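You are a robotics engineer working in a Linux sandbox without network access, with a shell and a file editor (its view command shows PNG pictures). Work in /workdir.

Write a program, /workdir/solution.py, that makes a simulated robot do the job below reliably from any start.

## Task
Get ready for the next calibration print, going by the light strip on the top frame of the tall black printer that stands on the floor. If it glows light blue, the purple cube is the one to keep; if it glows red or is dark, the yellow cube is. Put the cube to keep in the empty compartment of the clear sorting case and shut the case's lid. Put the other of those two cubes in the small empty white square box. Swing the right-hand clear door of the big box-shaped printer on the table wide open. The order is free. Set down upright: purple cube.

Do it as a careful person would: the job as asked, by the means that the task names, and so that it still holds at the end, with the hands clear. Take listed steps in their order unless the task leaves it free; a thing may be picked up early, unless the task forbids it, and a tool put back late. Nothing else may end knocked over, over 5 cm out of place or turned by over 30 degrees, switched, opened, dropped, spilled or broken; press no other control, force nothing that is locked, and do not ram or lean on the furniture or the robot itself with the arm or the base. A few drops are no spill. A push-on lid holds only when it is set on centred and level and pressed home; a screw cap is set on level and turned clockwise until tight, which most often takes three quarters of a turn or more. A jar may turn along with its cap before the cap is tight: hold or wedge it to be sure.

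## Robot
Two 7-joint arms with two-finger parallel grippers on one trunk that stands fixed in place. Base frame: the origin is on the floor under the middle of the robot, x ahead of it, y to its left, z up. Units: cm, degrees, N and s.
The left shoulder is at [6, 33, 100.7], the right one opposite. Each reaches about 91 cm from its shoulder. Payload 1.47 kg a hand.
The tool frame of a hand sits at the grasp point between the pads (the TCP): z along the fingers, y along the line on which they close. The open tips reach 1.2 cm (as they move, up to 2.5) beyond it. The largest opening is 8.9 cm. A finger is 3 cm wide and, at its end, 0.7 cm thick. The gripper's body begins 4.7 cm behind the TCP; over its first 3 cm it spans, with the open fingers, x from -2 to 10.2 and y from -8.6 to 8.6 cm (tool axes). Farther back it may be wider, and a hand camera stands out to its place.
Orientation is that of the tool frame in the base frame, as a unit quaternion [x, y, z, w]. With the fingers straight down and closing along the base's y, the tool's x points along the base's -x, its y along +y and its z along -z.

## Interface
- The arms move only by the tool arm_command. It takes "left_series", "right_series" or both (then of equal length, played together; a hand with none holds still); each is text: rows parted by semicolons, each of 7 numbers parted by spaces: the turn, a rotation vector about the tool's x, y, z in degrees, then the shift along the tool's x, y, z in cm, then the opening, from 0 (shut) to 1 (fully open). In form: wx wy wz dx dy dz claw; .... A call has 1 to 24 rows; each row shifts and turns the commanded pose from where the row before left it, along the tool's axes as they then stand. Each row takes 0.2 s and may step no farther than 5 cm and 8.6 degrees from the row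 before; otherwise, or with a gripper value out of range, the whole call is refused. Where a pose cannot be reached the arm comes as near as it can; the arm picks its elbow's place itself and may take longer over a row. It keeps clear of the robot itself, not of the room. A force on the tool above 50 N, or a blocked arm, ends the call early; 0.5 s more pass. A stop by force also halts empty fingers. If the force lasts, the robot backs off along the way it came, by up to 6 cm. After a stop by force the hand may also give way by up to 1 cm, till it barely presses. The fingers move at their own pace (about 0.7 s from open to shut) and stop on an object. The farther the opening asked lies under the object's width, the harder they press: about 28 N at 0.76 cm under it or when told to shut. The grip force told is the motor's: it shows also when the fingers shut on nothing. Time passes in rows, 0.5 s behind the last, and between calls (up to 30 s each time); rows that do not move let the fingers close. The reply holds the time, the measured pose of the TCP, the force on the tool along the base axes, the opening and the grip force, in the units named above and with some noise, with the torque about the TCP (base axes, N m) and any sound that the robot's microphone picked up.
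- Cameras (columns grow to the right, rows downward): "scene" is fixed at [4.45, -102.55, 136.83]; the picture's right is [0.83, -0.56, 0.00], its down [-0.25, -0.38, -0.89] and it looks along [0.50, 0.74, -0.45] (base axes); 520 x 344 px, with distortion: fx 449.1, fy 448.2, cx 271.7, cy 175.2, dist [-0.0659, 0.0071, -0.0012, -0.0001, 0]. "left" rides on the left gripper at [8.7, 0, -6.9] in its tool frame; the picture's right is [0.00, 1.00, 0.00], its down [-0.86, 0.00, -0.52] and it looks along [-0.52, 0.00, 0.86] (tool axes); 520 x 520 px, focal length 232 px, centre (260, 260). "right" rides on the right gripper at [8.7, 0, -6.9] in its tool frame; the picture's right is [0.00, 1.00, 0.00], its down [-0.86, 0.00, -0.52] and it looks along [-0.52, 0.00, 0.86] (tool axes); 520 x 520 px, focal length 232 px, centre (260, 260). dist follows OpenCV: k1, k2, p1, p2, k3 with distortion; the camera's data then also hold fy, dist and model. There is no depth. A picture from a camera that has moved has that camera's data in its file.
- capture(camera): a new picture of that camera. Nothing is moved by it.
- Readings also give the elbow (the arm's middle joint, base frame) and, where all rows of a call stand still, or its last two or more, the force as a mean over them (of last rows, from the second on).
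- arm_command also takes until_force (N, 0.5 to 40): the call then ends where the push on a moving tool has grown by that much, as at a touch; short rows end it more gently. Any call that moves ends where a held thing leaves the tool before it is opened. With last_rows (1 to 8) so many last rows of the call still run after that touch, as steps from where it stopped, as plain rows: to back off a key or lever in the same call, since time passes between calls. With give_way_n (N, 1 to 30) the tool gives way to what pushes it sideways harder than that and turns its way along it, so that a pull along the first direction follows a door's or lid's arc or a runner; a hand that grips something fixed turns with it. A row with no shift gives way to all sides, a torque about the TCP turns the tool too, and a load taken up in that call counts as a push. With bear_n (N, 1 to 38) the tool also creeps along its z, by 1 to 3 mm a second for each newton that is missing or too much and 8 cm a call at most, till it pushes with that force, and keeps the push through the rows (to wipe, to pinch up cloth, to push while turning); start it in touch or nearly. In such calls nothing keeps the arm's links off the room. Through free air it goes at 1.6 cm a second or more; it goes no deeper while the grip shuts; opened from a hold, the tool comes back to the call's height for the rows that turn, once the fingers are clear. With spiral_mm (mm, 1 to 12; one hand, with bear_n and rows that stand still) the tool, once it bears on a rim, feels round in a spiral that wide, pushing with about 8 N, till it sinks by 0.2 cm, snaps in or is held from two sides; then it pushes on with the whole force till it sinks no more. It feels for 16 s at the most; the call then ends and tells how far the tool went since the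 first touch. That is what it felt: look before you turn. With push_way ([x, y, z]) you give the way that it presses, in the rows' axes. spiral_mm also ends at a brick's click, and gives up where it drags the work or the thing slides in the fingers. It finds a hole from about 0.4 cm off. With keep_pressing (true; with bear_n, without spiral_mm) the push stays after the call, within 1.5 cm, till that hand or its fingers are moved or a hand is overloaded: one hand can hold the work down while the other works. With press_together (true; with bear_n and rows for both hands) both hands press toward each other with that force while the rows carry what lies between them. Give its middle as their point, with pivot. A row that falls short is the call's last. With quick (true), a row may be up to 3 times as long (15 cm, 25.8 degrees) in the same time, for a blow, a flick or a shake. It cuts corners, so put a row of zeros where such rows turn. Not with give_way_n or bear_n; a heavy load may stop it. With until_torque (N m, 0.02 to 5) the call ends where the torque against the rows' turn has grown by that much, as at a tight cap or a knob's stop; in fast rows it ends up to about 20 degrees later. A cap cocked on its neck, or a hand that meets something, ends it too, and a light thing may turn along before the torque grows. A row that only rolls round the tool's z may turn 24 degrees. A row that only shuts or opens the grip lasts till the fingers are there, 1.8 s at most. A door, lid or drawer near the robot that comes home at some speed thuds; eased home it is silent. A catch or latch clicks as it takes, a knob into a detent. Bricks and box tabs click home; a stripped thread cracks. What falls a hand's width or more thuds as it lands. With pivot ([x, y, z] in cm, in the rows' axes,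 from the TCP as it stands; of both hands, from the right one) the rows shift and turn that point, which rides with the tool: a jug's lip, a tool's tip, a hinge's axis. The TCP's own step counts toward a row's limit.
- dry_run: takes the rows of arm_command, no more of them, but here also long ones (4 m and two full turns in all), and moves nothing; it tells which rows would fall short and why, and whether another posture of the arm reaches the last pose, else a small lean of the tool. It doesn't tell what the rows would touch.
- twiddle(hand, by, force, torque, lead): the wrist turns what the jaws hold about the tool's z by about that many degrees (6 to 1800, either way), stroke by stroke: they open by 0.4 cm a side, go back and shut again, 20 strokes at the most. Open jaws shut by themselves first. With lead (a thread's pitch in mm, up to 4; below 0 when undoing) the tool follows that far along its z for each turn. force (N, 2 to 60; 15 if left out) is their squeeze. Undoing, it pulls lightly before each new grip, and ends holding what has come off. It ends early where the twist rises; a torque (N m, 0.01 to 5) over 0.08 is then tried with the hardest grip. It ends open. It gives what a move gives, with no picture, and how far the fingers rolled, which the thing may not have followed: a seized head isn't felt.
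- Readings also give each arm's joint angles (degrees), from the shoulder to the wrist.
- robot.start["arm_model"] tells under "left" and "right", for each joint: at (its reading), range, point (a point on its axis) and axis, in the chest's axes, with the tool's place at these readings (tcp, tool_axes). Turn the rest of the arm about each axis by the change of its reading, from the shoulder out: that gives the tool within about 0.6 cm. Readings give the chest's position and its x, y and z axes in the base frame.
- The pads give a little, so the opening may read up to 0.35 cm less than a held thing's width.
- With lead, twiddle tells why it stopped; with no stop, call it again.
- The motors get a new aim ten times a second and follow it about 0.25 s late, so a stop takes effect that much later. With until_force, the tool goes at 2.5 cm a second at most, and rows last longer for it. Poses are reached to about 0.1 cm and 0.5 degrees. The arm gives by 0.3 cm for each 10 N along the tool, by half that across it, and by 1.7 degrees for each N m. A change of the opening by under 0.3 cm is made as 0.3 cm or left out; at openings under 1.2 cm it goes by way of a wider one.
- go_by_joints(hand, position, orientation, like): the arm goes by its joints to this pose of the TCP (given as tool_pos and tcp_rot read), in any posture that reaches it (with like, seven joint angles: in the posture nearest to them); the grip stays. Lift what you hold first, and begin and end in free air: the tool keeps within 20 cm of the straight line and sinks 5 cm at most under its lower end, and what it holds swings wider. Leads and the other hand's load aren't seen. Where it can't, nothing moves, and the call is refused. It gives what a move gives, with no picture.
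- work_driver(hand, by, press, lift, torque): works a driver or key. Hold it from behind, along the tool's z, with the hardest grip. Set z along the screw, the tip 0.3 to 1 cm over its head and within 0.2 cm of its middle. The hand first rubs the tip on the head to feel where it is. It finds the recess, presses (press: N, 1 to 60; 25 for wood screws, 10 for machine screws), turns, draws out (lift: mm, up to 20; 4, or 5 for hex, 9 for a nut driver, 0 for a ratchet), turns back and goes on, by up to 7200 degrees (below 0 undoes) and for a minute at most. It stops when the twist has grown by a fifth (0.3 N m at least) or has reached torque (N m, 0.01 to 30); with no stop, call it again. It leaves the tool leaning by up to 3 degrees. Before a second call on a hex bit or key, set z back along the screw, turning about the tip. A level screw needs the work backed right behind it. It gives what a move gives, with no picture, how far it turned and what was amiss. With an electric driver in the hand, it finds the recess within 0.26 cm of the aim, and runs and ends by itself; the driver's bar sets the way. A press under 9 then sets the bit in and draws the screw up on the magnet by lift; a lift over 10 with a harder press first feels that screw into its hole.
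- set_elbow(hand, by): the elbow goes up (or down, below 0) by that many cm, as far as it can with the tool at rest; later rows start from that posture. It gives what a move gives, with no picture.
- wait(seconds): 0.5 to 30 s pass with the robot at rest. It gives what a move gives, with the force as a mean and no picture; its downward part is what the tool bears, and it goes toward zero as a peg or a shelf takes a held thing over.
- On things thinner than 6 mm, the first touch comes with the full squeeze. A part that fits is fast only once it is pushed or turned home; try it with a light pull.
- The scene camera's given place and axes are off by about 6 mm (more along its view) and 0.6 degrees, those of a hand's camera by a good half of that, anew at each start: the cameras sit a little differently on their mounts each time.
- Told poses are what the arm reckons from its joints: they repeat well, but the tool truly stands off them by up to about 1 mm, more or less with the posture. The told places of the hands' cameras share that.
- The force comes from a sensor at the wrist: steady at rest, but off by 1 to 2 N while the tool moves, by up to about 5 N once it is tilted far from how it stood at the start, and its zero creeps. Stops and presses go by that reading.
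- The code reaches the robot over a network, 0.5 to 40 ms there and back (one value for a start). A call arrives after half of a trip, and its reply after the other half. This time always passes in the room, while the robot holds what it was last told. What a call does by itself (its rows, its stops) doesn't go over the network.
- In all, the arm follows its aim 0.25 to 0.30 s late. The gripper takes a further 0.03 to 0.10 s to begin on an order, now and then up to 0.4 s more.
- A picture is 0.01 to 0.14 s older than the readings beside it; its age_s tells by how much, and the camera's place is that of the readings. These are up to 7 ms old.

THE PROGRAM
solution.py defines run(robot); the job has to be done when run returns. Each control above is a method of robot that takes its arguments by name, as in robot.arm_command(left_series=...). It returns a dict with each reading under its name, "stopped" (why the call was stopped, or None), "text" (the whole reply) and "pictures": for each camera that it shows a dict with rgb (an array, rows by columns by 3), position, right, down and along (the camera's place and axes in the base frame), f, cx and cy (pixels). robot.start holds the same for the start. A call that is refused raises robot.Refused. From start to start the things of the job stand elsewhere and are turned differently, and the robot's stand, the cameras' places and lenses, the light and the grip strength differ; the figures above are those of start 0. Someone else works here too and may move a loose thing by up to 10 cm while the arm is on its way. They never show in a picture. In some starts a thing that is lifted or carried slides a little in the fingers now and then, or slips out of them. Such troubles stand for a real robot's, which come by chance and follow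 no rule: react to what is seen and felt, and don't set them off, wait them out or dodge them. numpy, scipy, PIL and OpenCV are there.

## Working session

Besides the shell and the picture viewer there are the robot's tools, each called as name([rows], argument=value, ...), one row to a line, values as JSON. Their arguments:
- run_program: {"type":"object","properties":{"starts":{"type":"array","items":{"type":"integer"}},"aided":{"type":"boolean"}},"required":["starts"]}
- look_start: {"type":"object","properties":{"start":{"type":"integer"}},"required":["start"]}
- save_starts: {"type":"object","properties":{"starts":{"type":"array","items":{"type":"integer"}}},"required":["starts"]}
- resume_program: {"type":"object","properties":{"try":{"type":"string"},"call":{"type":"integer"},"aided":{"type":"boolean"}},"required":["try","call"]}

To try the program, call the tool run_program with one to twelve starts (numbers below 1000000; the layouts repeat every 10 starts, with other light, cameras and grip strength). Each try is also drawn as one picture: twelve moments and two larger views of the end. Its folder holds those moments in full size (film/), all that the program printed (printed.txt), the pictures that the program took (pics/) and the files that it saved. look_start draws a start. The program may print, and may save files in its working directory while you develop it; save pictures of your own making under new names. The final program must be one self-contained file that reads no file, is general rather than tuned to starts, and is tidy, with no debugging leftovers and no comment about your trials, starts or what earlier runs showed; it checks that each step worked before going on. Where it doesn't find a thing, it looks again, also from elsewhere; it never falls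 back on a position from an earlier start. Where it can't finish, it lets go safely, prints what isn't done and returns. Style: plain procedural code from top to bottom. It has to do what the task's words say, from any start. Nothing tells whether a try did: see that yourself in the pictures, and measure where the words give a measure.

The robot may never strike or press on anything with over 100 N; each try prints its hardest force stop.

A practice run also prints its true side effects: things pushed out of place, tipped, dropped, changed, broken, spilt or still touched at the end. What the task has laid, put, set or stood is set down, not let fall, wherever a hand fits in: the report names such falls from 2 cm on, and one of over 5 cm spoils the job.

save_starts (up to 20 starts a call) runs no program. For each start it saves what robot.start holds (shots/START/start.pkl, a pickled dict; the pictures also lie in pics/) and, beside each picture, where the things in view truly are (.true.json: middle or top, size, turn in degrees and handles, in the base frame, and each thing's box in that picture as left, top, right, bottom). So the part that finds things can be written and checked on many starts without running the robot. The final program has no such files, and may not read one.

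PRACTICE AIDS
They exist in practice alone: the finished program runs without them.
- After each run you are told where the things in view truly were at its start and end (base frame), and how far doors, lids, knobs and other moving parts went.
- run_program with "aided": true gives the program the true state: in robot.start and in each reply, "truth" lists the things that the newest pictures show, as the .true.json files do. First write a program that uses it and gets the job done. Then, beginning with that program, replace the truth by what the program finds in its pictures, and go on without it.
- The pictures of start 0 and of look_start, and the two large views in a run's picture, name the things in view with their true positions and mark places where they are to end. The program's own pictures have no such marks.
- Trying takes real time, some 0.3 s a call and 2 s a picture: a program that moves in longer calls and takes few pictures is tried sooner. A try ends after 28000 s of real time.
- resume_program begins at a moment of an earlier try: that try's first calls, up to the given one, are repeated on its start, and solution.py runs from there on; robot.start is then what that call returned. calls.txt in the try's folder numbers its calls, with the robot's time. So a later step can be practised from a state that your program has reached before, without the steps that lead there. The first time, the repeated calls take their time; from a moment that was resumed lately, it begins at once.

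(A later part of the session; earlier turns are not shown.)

run_program(starts=[40,41,42,43,44,45,46,47,48,49], aided=true)

```text
start 40: the program ran to its end; ended at 222 s after 118 calls; force stops 0; side effects: none; picture: runs/020_start40/film.png
truly, at the start (base frame, cm): test cube middle [63.4, -29.2, 73.1], turned -94.0 degrees; sorting case compartment top [67.5, -50.8, 72.3], turned -114.0 degrees; sorting case lid middle [75.4, -51.6, 81.0], turned to 100.0 degrees (shut 0.0, open 170.0); test cube middle [67.0, -32.4, 73.0], turned -3.0 degrees; mould box middle [86.3, -32.1, 73.8], turned -116.0 degrees; cube printer right door middle [54.1, -1.0, 103.7], turned to 0.0 degrees (shut 0.0, open 120.0); delta printer plug middle [49.0, -66.6, 115.9], turned -150.0 degrees; hanging socket bar middle [50.5, -69.0, 124.5], turned -150.0 degrees; cube printer left door middle [54.1, 27.7, 103.7], turned to 0.0 degrees (shut 0.0, open 120.0)
truly, at the end (base frame, cm): test cube middle [64.7, -49.7, 73.4], turned -114.0 degrees; sorting case compartment top [67.6, -50.9, 72.3], turned -114.0 degrees; sorting case lid middle [68.3, -48.5, 74.5], turned to 0.9 degrees (shut 0.0, open 170.0); test cube middle [86.5, -32.2, 73.4], turned 0.0 degrees; mould box middle [86.3, -32.1, 73.8], turned -116.0 degrees; cube printer right door middle [38.8, -23.1, 103.7], turned to 114.8 degrees (shut 0.0, open 120.0); cube printer left door middle [54.1, 27.7, 103.7], turned to 0.0 degrees (shut 0.0, open 120.0); delta printer plug middle [49.0, -66.6, 115.9], turned -150.0 degrees; hanging socket bar middle [50.5, -69.0, 124.5], turned -150.0 degrees
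truly, parts that move: sorting case lid turns from 0 (shut) to 170 (open) degrees: 100 at the start, 0.6 to 100 on the way, 0.9 at the end; cube printer right door turns from 0 (shut) to 120 (open) degrees: 0 at the start, 0 to 114.8 on the way, 114.8 at the end; cube printer left door turns from 0 (shut) to 120 (open) degrees: 0 at the start, 0 to 0 on the way, 0 at the end; cube printer bed slides from -40 (shut) to 340 (open) mm: 0.1 at the start, 0.1 to 0.1 on the way, 0.1 at the end
The light strip is light blue, so the purple cube is the one to keep.
The job is done.

start 41: the program ran to its end; ended at 259 s after 133 calls; force stops 0; side effects: none; picture: runs/020_start41/film.png
truly, at the start (base frame, cm): test cube middle [76.2, -31.6, 73.1], turned -34.0 degrees; sorting case compartment top [72.5, -50.8, 72.3], turned -114.0 degrees; sorting case lid middle [80.4, -51.6, 81.0], turned to 100.0 degrees (shut 0.0, open 170.0); test cube middle [67.7, -25.4, 73.0], turned 6.0 degrees; mould box middle [87.8, -25.6, 73.8], turned 157.0 degrees; cube printer right door middle [59.1, -1.0, 103.7], turned to 0.0 degrees (shut 0.0, open 120.0); cube printer left door middle [59.1, 27.7, 103.7], turned to 0.0 degrees (shut 0.0, open 120.0)
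truly, at the end (base frame, cm): sorting case compartment top [72.5, -50.7, 72.3], turned -114.0 degrees; sorting case lid middle [73.3, -48.3, 74.5], turned to 0.9 degrees (shut 0.0, open 170.0); mould box middle [87.8, -25.6, 73.8], turned 157.0 degrees; cube printer right door middle [44.0, -23.5, 103.7], turned to 116.6 degrees (shut 0.0, open 120.0); cube printer left door middle [59.1, 27.7, 103.7], turned to 0.0 degrees (shut 0.0, open 120.0); delta printer plug middle [54.0, -66.6, 115.9], turned -150.0 degrees; hanging socket bar middle [55.5, -69.0, 124.5], turned -150.0 degrees
truly, parts that move: sorting case lid turns from 0 (shut) to 170 (open) degrees: 100 at the start, 0.5 to 100.1 on the way, 0.9 at the end; cube printer right door turns from 0 (shut) to 120 (open) degrees: 0 at the start, 0 to 116.6 on the way, 116.6 at the end; cube printer left door turns from 0 (shut) to 120 (open) degrees: 0 at the start, 0 to 0 on the way, 0 at the end; cube printer bed slides from -40 (shut) to 340 (open) mm: 0.1 at the start, 0.1 to 0.1 on the way, 0.1 at the end
The light strip is light blue, so the purple cube is the one to keep.
The job is done.

start 42: the program ran to its end; ended at 248 s after 144 calls; force stops 0; side effects: none; picture: runs/020_start42/film.png
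truly, at the start (base frame, cm): test cube middle [58.6, 52.7, 73.1], turned 7.0 degrees; sorting case compartment top [73.0, 43.6, 72.3], turned -69.0 degrees; sorting case lid middle [79.2, 48.7, 81.0], turned to 100.0 degrees (shut 0.0, open 170.0); test cube middle [53.6, 62.6, 73.0], turned -168.0 degrees; mould box middle [69.2, 72.3, 73.8], turned 166.0 degrees; cube printer right door middle [28.3, 69.4, 103.7], turned to 0.0 degrees (shut 0.0, open 120.0); delta printer plug middle [71.1, 19.4, 115.9], turned -105.0 degrees; hanging socket bar middle [73.9, 18.7, 124.5], turned -105.0 degrees
truly, at the end (base frame, cm): test cube middle [70.1, 42.3, 73.4], turned -70.0 degrees; sorting case compartment top [73.0, 43.6, 72.3], turned -69.0 degrees; sorting case lid middle [71.9, 45.9, 74.5], turned to 0.9 degrees (shut 0.0, open 170.0); test cube middle [69.1, 72.5, 73.4], turned 165.0 degrees; mould box middle [69.2, 72.3, 73.8], turned 166.0 degrees; cube printer right door middle [33.4, 42.8, 103.7], turned to 115.9 degrees (shut 0.0, open 120.0); delta printer plug middle [71.1, 19.4, 115.9], turned -105.0 degrees; hanging socket bar middle [73.9, 18.7, 124.5], turned -105.0 degrees; printer manual middle [74.2, -41.7, 95.3], turned -33.0 degrees
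truly, parts that move: sorting case lid turns from 0 (shut) to 170 (open) degrees: 100 at the start, 0.6 to 100 on the way, 0.9 at the end; cube printer right door turns from 0 (shut) to 120 (open) degrees: 0 at the start, 0 to 115.9 on the way, 115.9 at the end; cube printer left door turns from 0 (shut) to 120 (open) degrees: 0 at the start, 0 to 0 on the way, 0 at the end; cube printer bed slides from -40 (shut) to 340 (open) mm: 0.1 at the start, 0.1 to 0.1 on the way, 0.1 at the end
The light strip is light blue, so the purple cube is the one to keep.
The job is done.

start 43: the program ran to its end; ended at 302 s after 165 calls; force stops 0; side effects: none; picture: runs/020_start43/film.png
truly, at the start (base frame, cm): test cube middle [68.0, -37.9, 73.1], turned 52.0 degrees; sorting case compartment top [57.5, -55.8, 72.3], turned -114.0 degrees; sorting case lid middle [65.4, -56.6, 81.0], turned to 100.0 degrees (shut 0.0, open 170.0); test cube middle [68.9, -31.7, 73.0], turned -30.0 degrees; mould box middle [77.2, -37.2, 73.8], turned 20.0 degrees; cube printer right door middle [44.1, -6.0, 103.7], turned to 0.0 degrees (shut 0.0, open 120.0); cube printer left door middle [44.1, 22.7, 103.7], turned to 0.0 degrees (shut 0.0, open 120.0); delta printer plug middle [39.0, -71.6, 115.9], turned -150.0 degrees; hanging socket bar middle [40.5, -74.0, 124.5], turned -150.0 degrees
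truly, at the end (base frame, cm): sorting case compartment top [57.5, -55.8, 72.3], turned -114.0 degrees; sorting case lid middle [58.3, -53.4, 74.5], turned to 0.9 degrees (shut 0.0, open 170.0); test cube middle [84.3, -40.4, 73.4], turned -15.0 degrees; mould box middle [84.3, -40.4, 73.8], turned 21.0 degrees; cube printer right door middle [28.9, -28.3, 103.7], turned to 115.8 degrees (shut 0.0, open 120.0); cube printer left door middle [44.1, 22.7, 103.7], turned to 0.0 degrees (shut 0.0, open 120.0); delta printer plug middle [39.0, -71.6, 115.9], turned -150.0 degrees; hanging socket bar middle [40.5, -74.0, 124.5], turned -150.0 degrees
truly, parts that move: sorting case lid turns from 0 (shut) to 170 (open) degrees: 100 at the start, 0.6 to 100 on the way, 0.9 at the end; cube printer right door turns from 0 (shut) to 120 (open) degrees: 0 at the start, 0 to 115.8 on the way, 115.8 at the end; cube printer left door turns from 0 (shut) to 120 (open) degrees: 0 at the start, 0 to 0 on the way, 0 at the end; cube printer bed slides from -40 (shut) to 340 (open) mm: 0.1 at the start, 0.1 to 0.1 on the way, 0.1 at the end
The light strip is light blue, so the purple cube is the one to keep.
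MOVED t=62 box [ 77.43 -37.06  21.  ] [ 84.08 -40.38  21.  ]
The job is done.

start 44: the program ran to its end; ended at 250 s after 136 calls; force stops 0; side effects: none; picture: runs/020_start44/film.png
truly, at the start (base frame, cm): test cube middle [63.3, -27.1, 73.1], turned -122.0 degrees; sorting case compartment top [67.5, -45.8, 72.3], turned -114.0 degrees; sorting case lid middle [75.4, -46.6, 81.0], turned to 100.0 degrees (shut 0.0, open 170.0); test cube middle [68.2, -19.7, 73.0], turned -150.0 degrees; mould box middle [85.9, -23.0, 73.8], turned 87.0 degrees; cube printer right door middle [54.1, 4.0, 103.7], turned to 0.0 degrees (shut 0.0, open 120.0); cube printer left door middle [54.1, 32.7, 103.7], turned to 0.0 degrees (shut 0.0, open 120.0); delta printer plug middle [49.0, -61.6, 115.9], turned -150.0 degrees; hanging socket bar middle [50.5, -64.0, 124.5], turned -150.0 degrees
truly, at the end (base frame, cm): test cube middle [64.6, -44.4, 73.3], turned -114.0 degrees; sorting case compartment top [67.5, -45.8, 72.3], turned -114.0 degrees; sorting case lid middle [68.3, -43.4, 74.5], turned to 0.9 degrees (shut 0.0, open 170.0); test cube middle [86.7, -22.7, 73.4], turned 120.0 degrees; mould box middle [85.9, -23.0, 73.8], turned 87.0 degrees; cube printer right door middle [39.0, -18.6, 103.7], turned to 117.1 degrees (shut 0.0, open 120.0); cube printer left door middle [54.1, 32.7, 103.7], turned to 0.0 degrees (shut 0.0, open 120.0); delta printer plug middle [49.0, -61.6, 115.9], turned -150.0 degrees; hanging socket bar middle [50.5, -64.0, 124.5], turned -150.0 degrees
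truly, parts that move: sorting case lid turns from 0 (shut) to 170 (open) degrees: 100 at the start, 0.6 to 100 on the way, 0.9 at the end; cube printer right door turns from 0 (shut) to 120 (open) degrees: 0 at the start, 0 to 117.1 on the way, 117.1 at the end; cube printer left door turns from 0 (shut) to 120 (open) degrees: 0 at the start, 0 to 0 on the way, 0 at the end; cube printer bed slides from -40 (shut) to 340 (open) mm: 0.1 at the start, 0.1 to 0.1 on the way, 0.1 at the end
The light strip is light blue, so the purple cube is the one to keep.
The job is done.

start 45: the program ran to its end; ended at 342 s after 185 calls; force stops 0; side effects: none; picture: runs/020_start45/film.png
truly, at the start (base frame, cm): test cube middle [79.2, -22.2, 73.1], turned -26.0 degrees; sorting case compartment top [72.5, -50.8, 72.3], turned -114.0 degrees; sorting case lid middle [80.4, -51.6, 81.0], turned to 100.0 degrees (shut 0.0, open 170.0); test cube middle [84.6, -23.8, 73.0], turned 124.0 degrees; mould box middle [91.9, -34.5, 73.8], turned -98.0 degrees; cube printer right door middle [59.1, -0.9, 103.7], turned to 0.0 degrees (shut 0.0, open 120.0); delta printer plug middle [54.0, -66.6, 115.9], turned -150.0 degrees; cube printer left door middle [59.1, 27.7, 103.7], turned to 0.0 degrees (shut 0.0, open 120.0); hanging socket bar middle [55.5, -69.0, 124.5], turned -150.0 degrees
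truly, at the end (base frame, cm): sorting case compartment top [72.2, -50.8, 72.3], turned -116.0 degrees; sorting case lid middle [73.0, -48.4, 74.5], turned to 0.9 degrees (shut 0.0, open 170.0); test cube middle [91.8, -34.6, 73.4], turned 90.0 degrees; mould box middle [92.2, -34.6, 73.8], turned -99.0 degrees; cube printer right door middle [43.9, -23.3, 103.7], turned to 115.8 degrees (shut 0.0, open 120.0); cube printer left door middle [59.1, 27.7, 103.7], turned to 0.0 degrees (shut 0.0, open 120.0); delta printer plug middle [54.0, -66.6, 115.9], turned -150.0 degrees; hanging socket bar middle [55.5, -69.0, 124.5], turned -150.0 degrees
truly, parts that move: sorting case lid turns from 0 (shut) to 170 (open) degrees: 100 at the start, 0.5 to 100 on the way, 0.9 at the end; cube printer right door turns from 0 (shut) to 120 (open) degrees: 0 at the start, 0 to 115.8 on the way, 115.8 at the end; cube printer left door turns from 0 (shut) to 120 (open) degrees: 0 at the start, 0 to 0 on the way, 0 at the end; cube printer print head slides from 0 (shut) to 360 (open) mm: -0 at the start, -0 to -0 on the way, -0 at the end; cube printer bed slides from -40 (shut) to 340 (open) mm: 0.1 at the start, 0.1 to 0.1 on the way, 0.1 at the end
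The light strip is light blue, so the purple cube is the one to keep.
STOP t=70 stopped in row 8 (right hand): the held thing left the tool; the commanded pose is now the measured one
SEARCH t=71 ['box']
The job is done.

start 46: the program ran to its end; ended at 282 s after 154 calls; force stops 0; side effects: none; picture: runs/020_start46/film.png
truly, at the start (base frame, cm): test cube middle [61.3, -27.2, 73.1], turned -112.0 degrees; sorting case compartment top [67.5, -45.8, 72.3], turned -114.0 degrees; sorting case lid middle [75.4, -46.6, 81.0], turned to 100.0 degrees (shut 0.0, open 170.0); test cube middle [80.1, -27.2, 73.0], turned -18.0 degrees; mould box middle [84.1, -19.9, 73.8], turned 95.0 degrees; cube printer right door middle [54.1, 4.0, 103.7], turned to 0.0 degrees (shut 0.0, open 120.0); cube printer left door middle [54.1, 32.7, 103.7], turned to 0.0 degrees (shut 0.0, open 120.0); hanging socket bar middle [50.5, -64.0, 124.5], turned -150.0 degrees
truly, at the end (base frame, cm): test cube middle [64.5, -44.3, 73.3], turned -115.0 degrees; sorting case compartment top [67.4, -45.8, 72.3], turned -114.0 degrees; sorting case lid middle [68.2, -43.4, 74.5], turned to 0.9 degrees (shut 0.0, open 170.0); test cube middle [90.3, -23.3, 73.4], turned 15.0 degrees; mould box middle [90.3, -23.3, 73.8], turned 95.0 degrees; cube printer right door middle [38.9, -18.4, 103.7], turned to 116.3 degrees (shut 0.0, open 120.0); cube printer left door middle [54.1, 32.7, 103.7], turned to 0.0 degrees (shut 0.0, open 120.0); hanging socket bar middle [50.5, -64.0, 124.5], turned -150.0 degrees
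truly, parts that move: sorting case lid turns from 0 (shut) to 170 (open) degrees: 100 at the start, 0.6 to 100 on the way, 0.9 at the end; cube printer right door turns from 0 (shut) to 120 (open) degrees: 0 at the start, 0 to 116.3 on the way, 116.3 at the end; cube printer left door turns from 0 (shut) to 120 (open) degrees: 0 at the start, 0 to 0 on the way, 0 at the end; cube printer bed slides from -40 (shut) to 340 (open) mm: 0.1 at the start, 0.1 to 0.1 on the way, 0.1 at the end
The light strip is light blue, so the purple cube is the one to keep.
MOVED t=71 box [ 84.03 -20.1    5.  ] [ 90.15 -23.28   4.  ]
The job is done.

start 47: the program ran to its end; ended at 256 s after 140 calls; force stops 0; side effects: none; picture: runs/020_start47/film.png
truly, at the start (base frame, cm): test cube middle [71.5, -27.0, 73.1], turned -154.0 degrees; sorting case compartment top [67.5, -45.8, 72.3], turned -114.0 degrees; sorting case lid middle [75.4, -46.6, 81.0], turned to 100.0 degrees (shut 0.0, open 170.0); test cube middle [66.4, -25.5, 73.0], turned -76.0 degrees; mould box middle [86.9, -25.8, 73.8], turned 26.0 degrees; cube printer right door middle [54.1, 4.0, 103.7], turned to 0.0 degrees (shut 0.0, open 120.0); delta printer plug middle [49.0, -61.6, 115.9], turned -150.0 degrees; hanging socket bar middle [50.5, -64.0, 124.5], turned -150.0 degrees; cube printer left door middle [54.1, 32.7, 103.7], turned to 0.0 degrees (shut 0.0, open 120.0)
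truly, at the end (base frame, cm): test cube middle [64.5, -43.8, 73.3], turned 156.0 degrees; sorting case compartment top [67.3, -45.7, 72.3], turned -115.0 degrees; sorting case lid middle [68.1, -43.3, 74.5], turned to 0.9 degrees (shut 0.0, open 170.0); test cube middle [86.8, -25.9, 73.4], turned -60.0 degrees; mould box middle [86.9, -25.8, 73.8], turned 26.0 degrees; cube printer right door middle [38.9, -18.3, 103.7], turned to 115.6 degrees (shut 0.0, open 120.0); cube printer left door middle [54.1, 32.7, 103.7], turned to 0.0 degrees (shut 0.0, open 120.0); hanging socket bar middle [50.5, -64.0, 124.5], turned -150.0 degrees
truly, parts that move: sorting case lid turns from 0 (shut) to 170 (open) degrees: 100 at the start, 0.7 to 100 on the way, 0.9 at the end; cube printer right door turns from 0 (shut) to 120 (open) degrees: 0 at the start, 0 to 115.6 on the way, 115.6 at the end; cube printer left door turns from 0 (shut) to 120 (open) degrees: 0 at the start, 0 to 0 on the way, 0 at the end; cube printer bed slides from -40 (shut) to 340 (open) mm: 0.1 at the start, 0.1 to 0.1 on the way, 0.1 at the end
The light strip is light blue, so the purple cube is the one to keep.
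The job is done.

start 48: the program ran to its end; ended at 253 s after 136 calls; force stops 0; side effects: none; picture: runs/020_start48/film.png
truly, at the start (base frame, cm): test cube middle [69.2, -26.9, 73.1], turned 76.0 degrees; sorting case compartment top [67.5, -45.8, 72.3], turned -114.0 degrees; sorting case lid middle [75.4, -46.6, 81.0], turned to 100.0 degrees (shut 0.0, open 170.0); test cube middle [64.4, -26.2, 73.0], turned 58.0 degrees; mould box middle [87.7, -22.7, 73.8], turned 115.0 degrees; cube printer right door middle [54.1, 4.0, 103.7], turned to 0.0 degrees (shut 0.0, open 120.0); delta printer plug middle [49.0, -61.6, 115.9], turned -150.0 degrees; hanging socket bar middle [50.5, -64.0, 124.5], turned -150.0 degrees; cube printer left door middle [54.1, 32.7, 103.7], turned to 0.0 degrees (shut 0.0, open 120.0)
truly, at the end (base frame, cm): test cube middle [64.3, -44.4, 73.3], turned 66.0 degrees; sorting case compartment top [67.3, -45.7, 72.3], turned -114.0 degrees; sorting case lid middle [68.1, -43.4, 74.5], turned to 0.9 degrees (shut 0.0, open 170.0); test cube middle [87.7, -22.7, 73.4], turned 30.0 degrees; mould box middle [87.7, -22.7, 73.8], turned 115.0 degrees; cube printer right door middle [38.9, -18.3, 103.7], turned to 115.7 degrees (shut 0.0, open 120.0); cube printer left door middle [54.1, 32.7, 103.7], turned to 0.0 degrees (shut 0.0, open 120.0); delta printer plug middle [49.0, -61.6, 115.9], turned -150.0 degrees; hanging socket bar middle [50.5, -64.0, 124.5], turned -150.0 degrees
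truly, parts that move: sorting case lid turns from 0 (shut) to 170 (open) degrees: 100 at the start, 0.7 to 100 on the way, 0.9 at the end; cube printer right door turns from 0 (shut) to 120 (open) degrees: 0 at the start, 0 to 115.7 on the way, 115.7 at the end; cube printer left door turns from 0 (shut) to 120 (open) degrees: 0 at the start, 0 to 0 on the way, 0 at the end; cube printer bed slides from -40 (shut) to 340 (open) mm: 0.1 at the start, 0.1 to 0.1 on the way, 0.1 at the end
The light strip is light blue, so the purple cube is the one to keep.
The job is done.

start 49: the program ran to its end; ended at 223 s after 117 calls; force stops 0; side effects: none; picture: runs/020_start49/film.png
truly, at the start (base frame, cm): test cube middle [61.2, -32.1, 73.1], turned 33.0 degrees; sorting case compartment top [67.5, -50.8, 72.3], turned -114.0 degrees; sorting case lid middle [75.4, -51.6, 81.0], turned to 100.0 degrees (shut 0.0, open 170.0); test cube middle [68.9, -24.2, 73.0], turned -33.0 degrees; mould box middle [83.8, -30.1, 73.8], turned 177.0 degrees; cube printer right door middle [54.1, -1.0, 103.7], turned to 0.0 degrees (shut 0.0, open 120.0); delta printer plug middle [49.0, -66.6, 115.9], turned -150.0 degrees; hanging socket bar middle [50.5, -69.0, 124.5], turned -150.0 degrees; cube printer left door middle [54.1, 27.7, 103.7], turned to 0.0 degrees (shut 0.0, open 120.0)
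truly, at the end (base frame, cm): test cube middle [64.2, -49.2, 73.3], turned 68.0 degrees; sorting case compartment top [67.3, -50.4, 72.3], turned -112.0 degrees; sorting case lid middle [68.0, -48.0, 74.5], turned to 0.9 degrees (shut 0.0, open 170.0); test cube middle [83.8, -30.0, 73.4], turned -60.0 degrees; mould box middle [83.8, -30.1, 73.8], turned 177.0 degrees; cube printer right door middle [38.9, -23.5, 103.7], turned to 116.4 degrees (shut 0.0, open 120.0); cube printer left door middle [54.1, 27.7, 103.7], turned to 0.0 degrees (shut 0.0, open 120.0); delta printer plug middle [49.0, -66.6, 115.9], turned -150.0 degrees; hanging socket bar middle [50.5, -69.0, 124.5], turned -150.0 degrees
truly, parts that move: sorting case lid turns from 0 (shut) to 170 (open) degrees: 100 at the start, 0.5 to 100 on the way, 0.9 at the end; cube printer right door turns from 0 (shut) to 120 (open) degrees: 0 at the start, 0 to 116.4 on the way, 116.4 at the end; cube printer left door turns from 0 (shut) to 120 (open) degrees: 0 at the start, 0 to 0 on the way, 0 at the end; cube printer bed slides from -40 (shut) to 340 (open) mm: 0.1 at the start, 0.1 to 0.1 on the way, 0.1 at the end
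The light strip is light blue, so the purple cube is the one to keep.
The job is done.
```

```bash
cd /workdir; ls; wc -l parts/*; ls runs | tail -30
```

```text
body.py
cams.pkl
ed.py
fake.py
greens.pkl
kin.py
lay.pkl
lay.py
log.txt
m.pkl
mk.sh
mont.py
o1.txt
o2.txt
old_stub.py
parts
pics
runs
shots
solution.py
start0
t1.py
t10.py
t11.py
t12.py
t13.py
t14.py
t15.py
t16.py
t17.py
t18.py
t19.py
t2.py
t20.py
t21.py
t22.py
t23.py
t24.py
t25.py
t26.py
t27.py
t28.py
t29.py
t3.py
t30.py
t31.py
t32.py
t33.py
t34.py
t35.py
t36.py
t4.py
t40.py
t41.py
t42.py
t43.py
t44.py
t45.py
t46.py
t47.py
t48.py
t48h.py
t49.py
t5.py
t50.py
t51.py
t6.py
t7.py
t8.py
t9.py
tl.py
v
vl.py
x1.py
x2.py
x3.py
x4.py
x5.py
xlib.py
   79 parts/10_head.py
  139 parts/20_arm.py
  171 parts/30_room.py
  257 parts/40_move.py
  144 parts/50_see.py
   39 parts/52_aim.py
   70 parts/54_room.py
   14 parts/56_find.py
  321 parts/57_things.py
  144 parts/60_cubes.py
  126 parts/65_carry.py
   84 parts/70_lid.py
  109 parts/80_door.py
   59 parts/90_run.py
   79 parts/dev.py
 1835 total
013_start26
013_start27
013_start28
013_start29
014_start30
015_start31
015_start32
015_start33
015_start34
015_start35
016_start32
017_start32
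018_start36
018_start37
019_start32
019_start34
019_start35
019_start36
019_start38
019_start39
020_start40
020_start41
020_start42
020_start43
020_start44
020_start45
020_start46
020_start47
020_start48
020_start49
```

```bash
cd /workdir; cat parts/10_head.py parts/20_arm.py parts/30_room.py
```

```text
"""Sort two test cubes by the delta printer's light strip, shut the sorting case, open the box printer's door.

Units are cm, degrees and N. "Room" coordinates are tied to the box printer and are found from the pictures.
"""
import cv2
import numpy as np
from scipy.ndimage import map_coordinates
from scipy.optimize import least_squares, minimize
from scipy.spatial.transform import Rotation

HANDS = ("left", "right")
OTHER = {"left": "right", "right": "left"}
UP = np.array([0.0, 0.0, 1.0])
RNG = np.random.default_rng(0)

NOW = {}     # the robot's latest readings
WORLD = {}   # what has been found so far: the room's pose, the cubes, the box, the case, the door
REST = {}    # the posture in which each arm waits while the other one works


class Trouble(Exception):
    """A step that could not be carried out."""


class Unreachable(Trouble):
    """A place that no arm can get to."""


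def unit(v):
    v = np.asarray(v, float)
    return v / np.linalg.norm(v, axis=-1, keepdims=True)


def turn(axis, angle):
    """Rotation matrices about one axis, for one angle or an array of them."""
    x, y, z = axis
    k = np.array([[0, -z, y], [z, 0, -x], [-y, x, 0]], float)
    a = np.radians(np.asarray(angle, float))[..., None, None]
    return np.eye(3) + np.sin(a) * k + (1 - np.cos(a)) * (k @ k)


def about_z(angle):
    return turn((0, 0, 1), angle)


def about_y(angle):
    return turn((0, 1, 0), angle)


def rotate(rot, v):
    return (rot @ np.asarray(v, float)[..., None])[..., 0]


def flip(rot):
    return np.swapaxes(rot, -1, -2)


def turn_between(a, b):
    """Rotation vectors (radians, base axes) that take orientations a to b."""
    return Rotation.from_matrix(b @ flip(a)).as_rotvec()


def grid(*ranges):
    """All combinations of the given values, one array for each range."""
    return [g.ravel() for g in np.meshgrid(*[np.asarray(r, float) for r in ranges], indexing="ij")]


def wrap(angle, period=360.0):
    return (angle + period / 2) % period - period / 2


def pointing(heading, tilt, flipped=0):
    """Tool with level jaws, leaning by tilt from straight down so that its fingers point along heading.

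    The camera is on the lower side; flipped puts it on the upper side.
    """
    return about_z(heading) @ about_y(180 - np.asarray(tilt, float)) @ about_z(180 * np.asarray(flipped, float))


# ---------------------------------------------------------------- the arms' geometry

# Right arm stretched upright, measured from its shoulder. The left arm is its mirror image.
JOINT_AXES = [(0, 0, 1), (0, 1, 0)] * 3 + [(0, 0, 1)]
JOINT_POINTS = np.array([[0, 0, 0], [0, 0, 0], [0, 0, 29.3], [5.25, 0, 29.3],
                         [-2.5, 0, 63.55], [-2.5, 0, 63.55], [-10.1, 0, 73.25]])
TCP_POINT = np.array([-10.1, 0, 88.23])
JOINT_SIGNS = {"left": np.array([-1, 1, -1, 1, -1, 1, -1]), "right": np.ones(7)}
JOINT_LOW = np.array([-170, -112, -170, 25, -170, -90, -170])
JOINT_HIGH = np.array([170, 114, 170, 172, 170, 172, 170])
JOINT_LEVERS = np.radians([60, 70, 45, 55, 24, 28, 11])   # cm of sweep for each degree

# Link, two end points, radius.
LINK_SHAPES = [
    (0, (0, 0, -24), (0, 0, -12), 5.2),
    (1, (0, 0, -8), (0, 0, 0), 5.3), (1, (0, 3.5, 0), (0, 7.2, 0), 5.3),
    (2, (0, 7.6, 4), (0, 7.2, 12.5), 5.2), (2, (0, 3.5, 12.5), (0, 0, 12.5), 5.0), (2, (0, 0, 16), (0, 0, 20), 4.5),
    (3, (1, 0, 24), (5.25, 2.2, 29.3), 4.8), (3, (5.25, -2, 29.3), (5.25, -6.3, 29.3), 5.5),
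    (4, (2.5, -6.5, 33), (-2.5, -6.2, 38.5), 5.2), (4, (-2.5, -3, 38.5), (-2.5, 0, 38.5), 4.6),
    (5, (-2.5, 0, 42), (-2.5, 0, 49), 4.4), (5, (-2.5, -2.5, 52.5), (-2.5, -5, 57), 3.9),
    (5, (-2.5, -5, 60.3), (-2.5, -4.8, 63.55), 3.9),
    (6, (-2.5, -1, 63.55), (-2.5, 2.2, 63.55), 4.0), (6, (-6.3, 1, 63.7), (-6.3, 1, 66.5), 4.2),
    (6, (-10.1, 0, 63.3), (-10.1, 0, 72.5), 4.2)]
# Gripper body and camera as balls in the tool frame.
HAND_BALLS = [(0, 2, -12.8, 3.8), (0, -2, -12.8, 3.8), (0, 2.3, -9.8, 3.5), (0, -2.3, -9.8, 3.5),
              (0, 3, -7, 2.8), (0, 0, -7, 2.8), (0, -3, -7, 2.8), (0, 4.6, -15.7, 1.5), (0, -4.6, -15.7, 1.5),
              (-3.7, 0, -8.7, 2.1), (-3.7, 0, -10.7, 2.1), (8.8, 0, -7.7, 2.2), (6.5, 0, -9.3, 1.2), (4.5, 0, -10.5, 1.2)]
GRIPPER, KNUCKLE, PAD = 7, 8, 9   # numbered on from the links
FULL_OPENING, PAD_WIDTH = 8.9, 3.0


def shoulder(hand):
    return np.array([6.0, 33.0 if hand == "left" else -33.0, NOW["chest position"][2]])


def link_frames(hand, q):
    """Frames of links 0 to 7 for rows of joint angles. The last one is the tool frame."""
    q = np.atleast_2d(q) * JOINT_SIGNS[hand]
    rots, places = [np.broadcast_to(np.eye(3), (len(q), 3, 3))], [np.broadcast_to(shoulder(hand), (len(q), 3))]
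    for axis, point, angle in zip(JOINT_AXES, JOINT_POINTS, q.T):
        rot = rots[-1] @ turn(axis, angle)
        places.append(places[-1] + rots[-1] @ point - rot @ point)
        rots.append(rot)
    places[7] = places[7] + rots[7] @ TCP_POINT
    rots[7] = rots[7] * [-1, -1, 1]
    return rots, places


def tool_pose(hand, q):
    rots, places = link_frames(hand, q)
    return places[7], rots[7]


def postures(hand, pos, rot, step=5.0):
    """Joint angles that reach the given tool poses, and the index of the pose that each row reaches."""
    pos, rot = np.reshape(pos, (-1, 3)), np.reshape(rot, (-1, 3, 3))
    index, q7 = grid(range(len(pos)), np.arange(-168, 169, step))
    index, q7 = index.astype(int), q7 + RNG.uniform(-step / 2, step / 2, len(q7))
    rot6 = (rot * [-1, -1, 1])[index] @ about_z(-q7)
    span = pos[index] + rot6 @ (JOINT_POINTS[5] - TCP_POINT) - shoulder(hand)
    upper, fore = JOINT_POINTS[3], JOINT_POINTS[4] - JOINT_POINTS[3]
    bend = ((span ** 2).sum(1) - upper @ upper - fore @ fore) / (2 * np.linalg.norm(upper) * np.linalg.norm(fore))
    q4 = np.degrees(np.arccos(np.clip(bend, -1, 1)) + np.arccos(unit(upper) @ unit(fore)))
    local = about_y(-q4) @ upper + fore
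    wrist_axis = rot6[:, :, 1]
    across = span - wrist_axis * (span * wrist_axis).sum(1, keepdims=True)
    share = local[:, 2] / (np.linalg.norm(across, axis=1) + 1e-9)
    keep = (abs(bend) < 1) & (abs(share) < 1)
    index, q7, q4, rot6, span, local, wrist_axis, across, share = (
        a[keep] for a in (index, q7, q4, rot6, span, local, wrist_axis, across, share))
    found = []
    for side in (1, -1):
        aside = side * np.sqrt(1 - share ** 2)[:, None] * np.cross(wrist_axis, unit(across))
        z4 = share[:, None] * unit(across) + aside
        x4 = (span - local[:, 2:] * z4) / local[:, :1]
        rot4 = np.stack([x4, np.cross(z4, x4), z4], axis=-1)
        a, b = rot4 @ about_y(-q4), flip(rot4) @ rot6
        q5, q6 = np.arctan2(-b[:, 0, 1], b[:, 1, 1]), np.arctan2(-b[:, 2, 0], b[:, 2, 2])
        for lean in (1, -1):
            q1, q3 = np.arctan2(lean * a[:, 1, 2], lean * a[:, 0, 2]), np.arctan2(lean * a[:, 2, 1], -lean * a[:, 2, 0])
            q2 = lean * np.arccos(np.clip(a[:, 2, 2], -1, 1))
            found.append(np.degrees(np.c_[q1, q2, q3, np.radians(q4), q5, q6, np.radians(q7)]))
    q, index = np.concatenate(found) * JOINT_SIGNS[hand], np.tile(index, 4)
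    keep = slack(q) > 0
    return q[keep], index[keep]


def slack(q):
    """Degrees to the nearest joint limit."""
    return np.minimum(q - JOINT_LOW, JOINT_HIGH - q).min(-1)


def follow(hand, q, pos, rot):
    """The postures that the least joint motion leads to at nearby tool poses, and how far these are missed."""
    q = np.array(np.atleast_2d(q), float)
    for last in (False, False, False, True):
        rots, places = link_frames(hand, q)
        error = np.c_[pos - places[7], 20 * turn_between(rots[7], rot)]
        if last:
            return q, np.linalg.norm(error, axis=1)
        axes = np.stack([rots[j] @ JOINT_AXES[j] * JOINT_SIGNS[hand][j] for j in range(7)], axis=1)
        arms = np.stack([places[7] - places[j] - rots[j] @ JOINT_POINTS[j] for j in range(7)], axis=1)
        jac = np.concatenate([np.cross(axes, arms), 20 * axes], axis=2)
        change = np.degrees(rotate(jac, np.linalg.solve(flip(jac) @ jac + 0.5 * np.eye(6), error[..., None])[..., 0]))
        q = np.clip(q + change / np.maximum(1, abs(change).max(1, keepdims=True) / 12), JOINT_LOW, JOINT_HIGH)


def tip_reach(opening):
    """How far the fingertips stand beyond the TCP: the linkage carries them outward as they close."""
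    return float(np.interp(opening, [0, 2, 4, 6, 7.5, 8.9], [2.45, 2.5, 2.38, 2.05, 1.67, 1.2]))


def hand_balls(opening):
    """Balls round the gripper in the tool frame, and the part that each belongs to."""
    half, tip = opening / 2, tip_reach(opening)
    knuckle, elbow = np.array([half + 1.0, tip - 4.6]), np.array([4.3 + 0.39 * opening, -4.1 - 0.27 * opening])
    links = [(0.6, *knuckle, 0.85), (-0.6, *knuckle, 0.85), (0, *(knuckle + elbow) / 2, 1.1), (0, *elbow, 1.1)]
    pads = [(x, half + 0.33, tip - back, 0.38) for x in (-1.17, 1.17) for back in (0.33, 1.3, 2.4, 3.6)]
    pads += [(0, half + 0.33, tip - 0.33, 0.38), (0, half + 0.7, tip - 1.5, 0.75), (0, half + 0.7, tip - 3.0, 0.75)]
    finger = np.array(links + pads)
    parts = [KNUCKLE] * len(links) + [PAD] * len(pads)
    return np.r_[HAND_BALLS, finger, finger * [1, -1, 1, 1]], [GRIPPER] * len(HAND_BALLS) + 2 * parts


def arm_balls(hand, q, opening):
    """Middles (postures x balls x 3), radii and link numbers of the balls round an arm."""
    rots, places = link_frames(hand, q)
    mirror = [1, -1 if hand == "left" else 1, 1]
    middles, radii, links = [], [], []
    for link, a, b, radius in LINK_SHAPES:
        points = np.linspace(a, b, 2 + int(np.linalg.norm(np.subtract(a, b)) / 4.3)) * mirror
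        middles.append(points @ flip(rots[link]) + places[link][:, None])
        radii += [radius] * len(points)
        links += [link] * len(points)
    balls, parts = hand_balls(opening)
    middles.append(balls[:, :3] @ flip(rots[7]) + places[7][:, None])
    return np.concatenate(middles, axis=1).astype(np.float32), np.r_[radii, balls[:, 3]], np.r_[links, parts]


# ---------------------------------------------------------------- what is in the way

TABLE_TOP = 72.0
# Furniture in room coordinates: low corner, high corner.
FURNITURE = {
    "table": ((49.3, -78, 60), (125, 200, TABLE_TOP)),
    "printer": ((53.8, -20.05, 72), (118.5, 47, 174)),
    "right hinges": ((52.6, -19.8, 80), (54, -14, 129)),
    "left hinges": ((52.6, 41, 80), (54, 46.6, 129)),
    "top flap": ((51.5, -20, 134), (54, 47, 150)),
    "left handle": ((49.7, 15.9, 99), (54, 17.7, 112.5)),
    "first post": ((79.1, -58, 72), (85, -52.1, 87)),
    "posts": ((86, -59, 72), (113, -51.8, 91)),
    "tub": ((79.5, -82, 72), (114, -56.5, 86)),
    "bag in the tub": ((80, -80, 72), (98, -60, 91)),
    "boards": ((112, -75, 72), (125, -20, 135)),
    "socket bar": ((46.5, -73, 111), (54, -64.5, 138)),
    "socket cable": ((49.3, -70.3, 138), (51.8, -67.8, 220)),
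    "cord": ((47.3, -67.6, 0), (49.5, -65.4, 113)),
    "shelves": ((0, -160, 0), (125, -93, 135)),
    "ceiling": ((-200, -200, 205), (200, 200, 220))}
DELTA_POSTS = np.array([[26.8, -49.9], [4.6, -85.5], [46.5, -87.0]])
DELTA_TOP = 99.5
# The robot's own stand, in the base frame.
STAND = {"plate": ((-17, -46, 68), (17, 46, 74)), "mast": ((-13.5, -3.5, 74), (-6.5, 3.5, 165)),
         "head": ((-15, -8, 147), (4, 8, 166))}

DOOR_HINGE = np.array([53.5, -16.9, 0.0])
DOOR_WIDTH, DOOR_BOTTOM, DOOR_TOP, DOOR_STOP = 30.4, 74.5, 133.0, 120.0
DOOR_INSET = 0.6                             # from the hinge line back to the pane's middle
HANDLE = np.array([-2.9, 26.9, 105.8])       # middle of the bar, from the hinge line of the shut door

CUBE_SIZE = 2.0
BOX_WIDTH, BOX_HEIGHT, BOX_FLOOR = 8.4, 3.5, 0.3
# The case's frame: origin on the table under the middle of the hinge, x toward the front, y along the hinge.
CASE_DEPTH, CASE_LENGTH, CASE_HEIGHT, CASE_FLOOR = 12.6, 20.0, 2.2, 0.3
LID_AXIS_HEIGHT, LID_DEPTH, LID_OPEN = 2.4, 13.3, 100.0


def in_room(points):
    """Room coordinates to base coordinates."""
    return np.asarray(points, float) @ about_z(WORLD["room"][2]).T + [*WORLD["room"][:2], 0]


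def to_room(points):
    return (np.asarray(points, float) - [*WORLD["room"][:2], 0]) @ about_z(WORLD["room"][2])


def block(origin, rot, low, high):
    """A box given by two corners in a frame, as middle, axes and half sizes."""
    return origin + rotate(rot, np.add(low, high) / 2), rot, np.subtract(high, low) / 2


def door_frame(angle):
    return WORLD["hinge"], about_z(WORLD["room"][2] + np.asarray(angle, float))


def door_blocks(angle):
    frame = door_frame(angle)
    return {"door": block(*frame, (DOOR_INSET - 0.3, 0, DOOR_BOTTOM), (DOOR_INSET + 0.3, DOOR_WIDTH, DOOR_TOP)),
            "handle": block(*frame, HANDLE - [0.8, 0.8, 6.7], HANDLE + [3.2, 0.8, 6.7])}


def thing_frame(name):
    x, y, yaw = WORLD[name]
    return np.array([x, y, TABLE_TOP]), about_z(yaw)


def relative_to(name, point):
    origin, rot = thing_frame(name)
    return (point - origin) @ rot


def over_case(point):
    x, y, _ = relative_to("case", point) if "case" in WORLD else np.zeros(3)
    return 0 < x < CASE_DEPTH and abs(y) < CASE_LENGTH / 2


def over_box(point):
    return abs(relative_to("box", point)[:2]).max() < BOX_WIDTH / 2


def cube_foot(name):
    spot = thing_frame(name)[0]
    return spot + UP * (CASE_FLOOR * over_case(spot) + BOX_FLOOR * over_box(spot))


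def lid_frame(angle):
    origin, rot = thing_frame("case")
    return origin + LID_AXIS_HEIGHT * UP, rot @ about_y(-np.asarray(angle, float))


def lid_block(angle):
    return block(*lid_frame(angle), (0, -CASE_LENGTH / 2, -0.2), (LID_DEPTH, CASE_LENGTH / 2, 0.2))


def obstacles():
    """Everything known to be in the way, by name, as blocks in the base frame."""
    room = in_room([0, 0, 0]), about_z(WORLD["room"][2])
    found = {name: block(*room, *corners) for name, corners in FURNITURE.items()}
    found.update({name: block(np.zeros(3), np.eye(3), *corners) for name, corners in STAND.items()})
    for k in range(3):
        a, b = DELTA_POSTS[k], DELTA_POSTS[(k + 1) % 3]
        frame = in_room([*a, 0]), room[1] @ about_z(np.degrees(np.arctan2(*(b - a)[::-1])))
        length = np.linalg.norm(b - a)
        found[f"delta side {k}"] = block(*frame, (-4.8, -5.5, 0), (length + 4.8, 5.5, DELTA_TOP))
    found["delta middle"] = block(*room, (14, -90, 0), (42, -64, DELTA_TOP + 1))
    found.update(door_blocks(WORLD["door"]))
    for name in ("purple", "yellow", "green"):
        if name in WORLD:
            found[name] = block(*thing_frame(name), (-1, -1, 0), (1, 1, CUBE_SIZE + 0.1))
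    if "box" in WORLD:
        half, (origin, rot) = BOX_WIDTH / 2, thing_frame("box")
        for k in range(4):
            frame = origin, rot @ about_z(90 * k)
            found[f"box wall {k}"] = block(*frame, (half - 0.5, -half, 0), (half, half, BOX_HEIGHT))
            found[f"box corner {k}"] = block(*frame, (half - 1.0, half - 1.0, 0), (half, half, BOX_HEIGHT))
    if "case" in WORLD:
        half = CASE_LENGTH / 2
        found["case"] = block(*thing_frame("case"), (0, -half, 0), (CASE_DEPTH, half, CASE_HEIGHT))
        found["lid"] = lid_block(WORLD["lid"])
    else:
        found["what may stand on the table"] = block(*room, (54, -62, TABLE_TOP), (112, -20, TABLE_TOP + 16))
    return found


def block_gap(middles, radii, middle, rot, half):
    """Gaps between balls (postures x balls) and one block."""
    middle, rot, half = (np.asarray(a, np.float32) for a in (middle, rot, half))
    local = abs((middles - middle) @ rot) - half
    outside = np.maximum(local, 0)
    return np.sqrt(np.einsum("...i,...i", outside, outside)) - radii.astype(np.float32)


def ball_gaps(a, a_radii, b, b_radii):
    square = (a * a).sum(-1)[..., None] + (b * b).sum(-1)[..., None, :] - 2 * a @ flip(b)
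    return np.sqrt(np.maximum(square, 0)) - (a_radii[:, None] + b_radii).astype(np.float32)


def clearance(hand, q, opening=None, without=(), touching=(), close=False, instead=None):
    """The least gap between an arm and everything else, for rows of joint angles, with the other arm at rest.

    Obstacles named in without are left out, and those in touching are left out for the pads. instead holds
    blocks that replace the present ones. close credits the gripper with some room, as its place is known far
    better than the elbow's.
    """
    opening = NOW[hand + "_opening"] if opening is None else opening
    middles, radii, links = arm_balls(hand, q, opening)
    credit = np.float32(close * np.interp(links, [6, GRIPPER, KNUCKLE, PAD], [0, 0.8, 1.5, 1.7]))
    low, high = middles.min(0), middles.max(0)
    least = np.full(len(middles), 7.0)
    for name, (middle, rot, half) in {**obstacles(), **(instead or {})}.items():
        reach = abs(rot) @ half + 7 + radii[:, None]
        use = np.all((middle + reach > low) & (middle - reach < high), axis=1)
        use &= (links > (1 if name in STAND else 0)) & ((links < PAD) | (name not in touching))
        if use.any() and name not in without:
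            least = np.minimum(least, (block_gap(middles[:, use], radii[use], middle, rot, half) + credit[use]).min(1))
    near, far = links <= 5, (links >= 3) & (links <= GRIPPER)
    apart = (links[far][None] - links[near][:, None] >= 3) | ((links[near] == 5)[:, None] & (links[far] == GRIPPER))
    own = ball_gaps(middles[:, near], radii[near], middles[:, far], radii[far])
    own += np.where((links[near] <= 1)[:, None] & (links[far] >= 6), -1.0, 2.0)   # the arm shies away from its own base
    least = np.minimum(least, own[:, apart].min(1))
    other = OTHER[hand]
    theirs, their_radii, their_links = arm_balls(other, REST.get(other, joints(other)), NOW[other + "_opening"])
    use = np.all((theirs[0] > low.min(0) - 18) & (theirs[0] < high.max(0) + 18), axis=1) & (their_links < PAD)
    if use.any():
        gaps = ball_gaps(middles[:, links > 0], radii[links > 0], theirs[0, use], their_radii[use])
        least = np.minimum(least, gaps.min((1, 2)) - 1.0)
    return least
```

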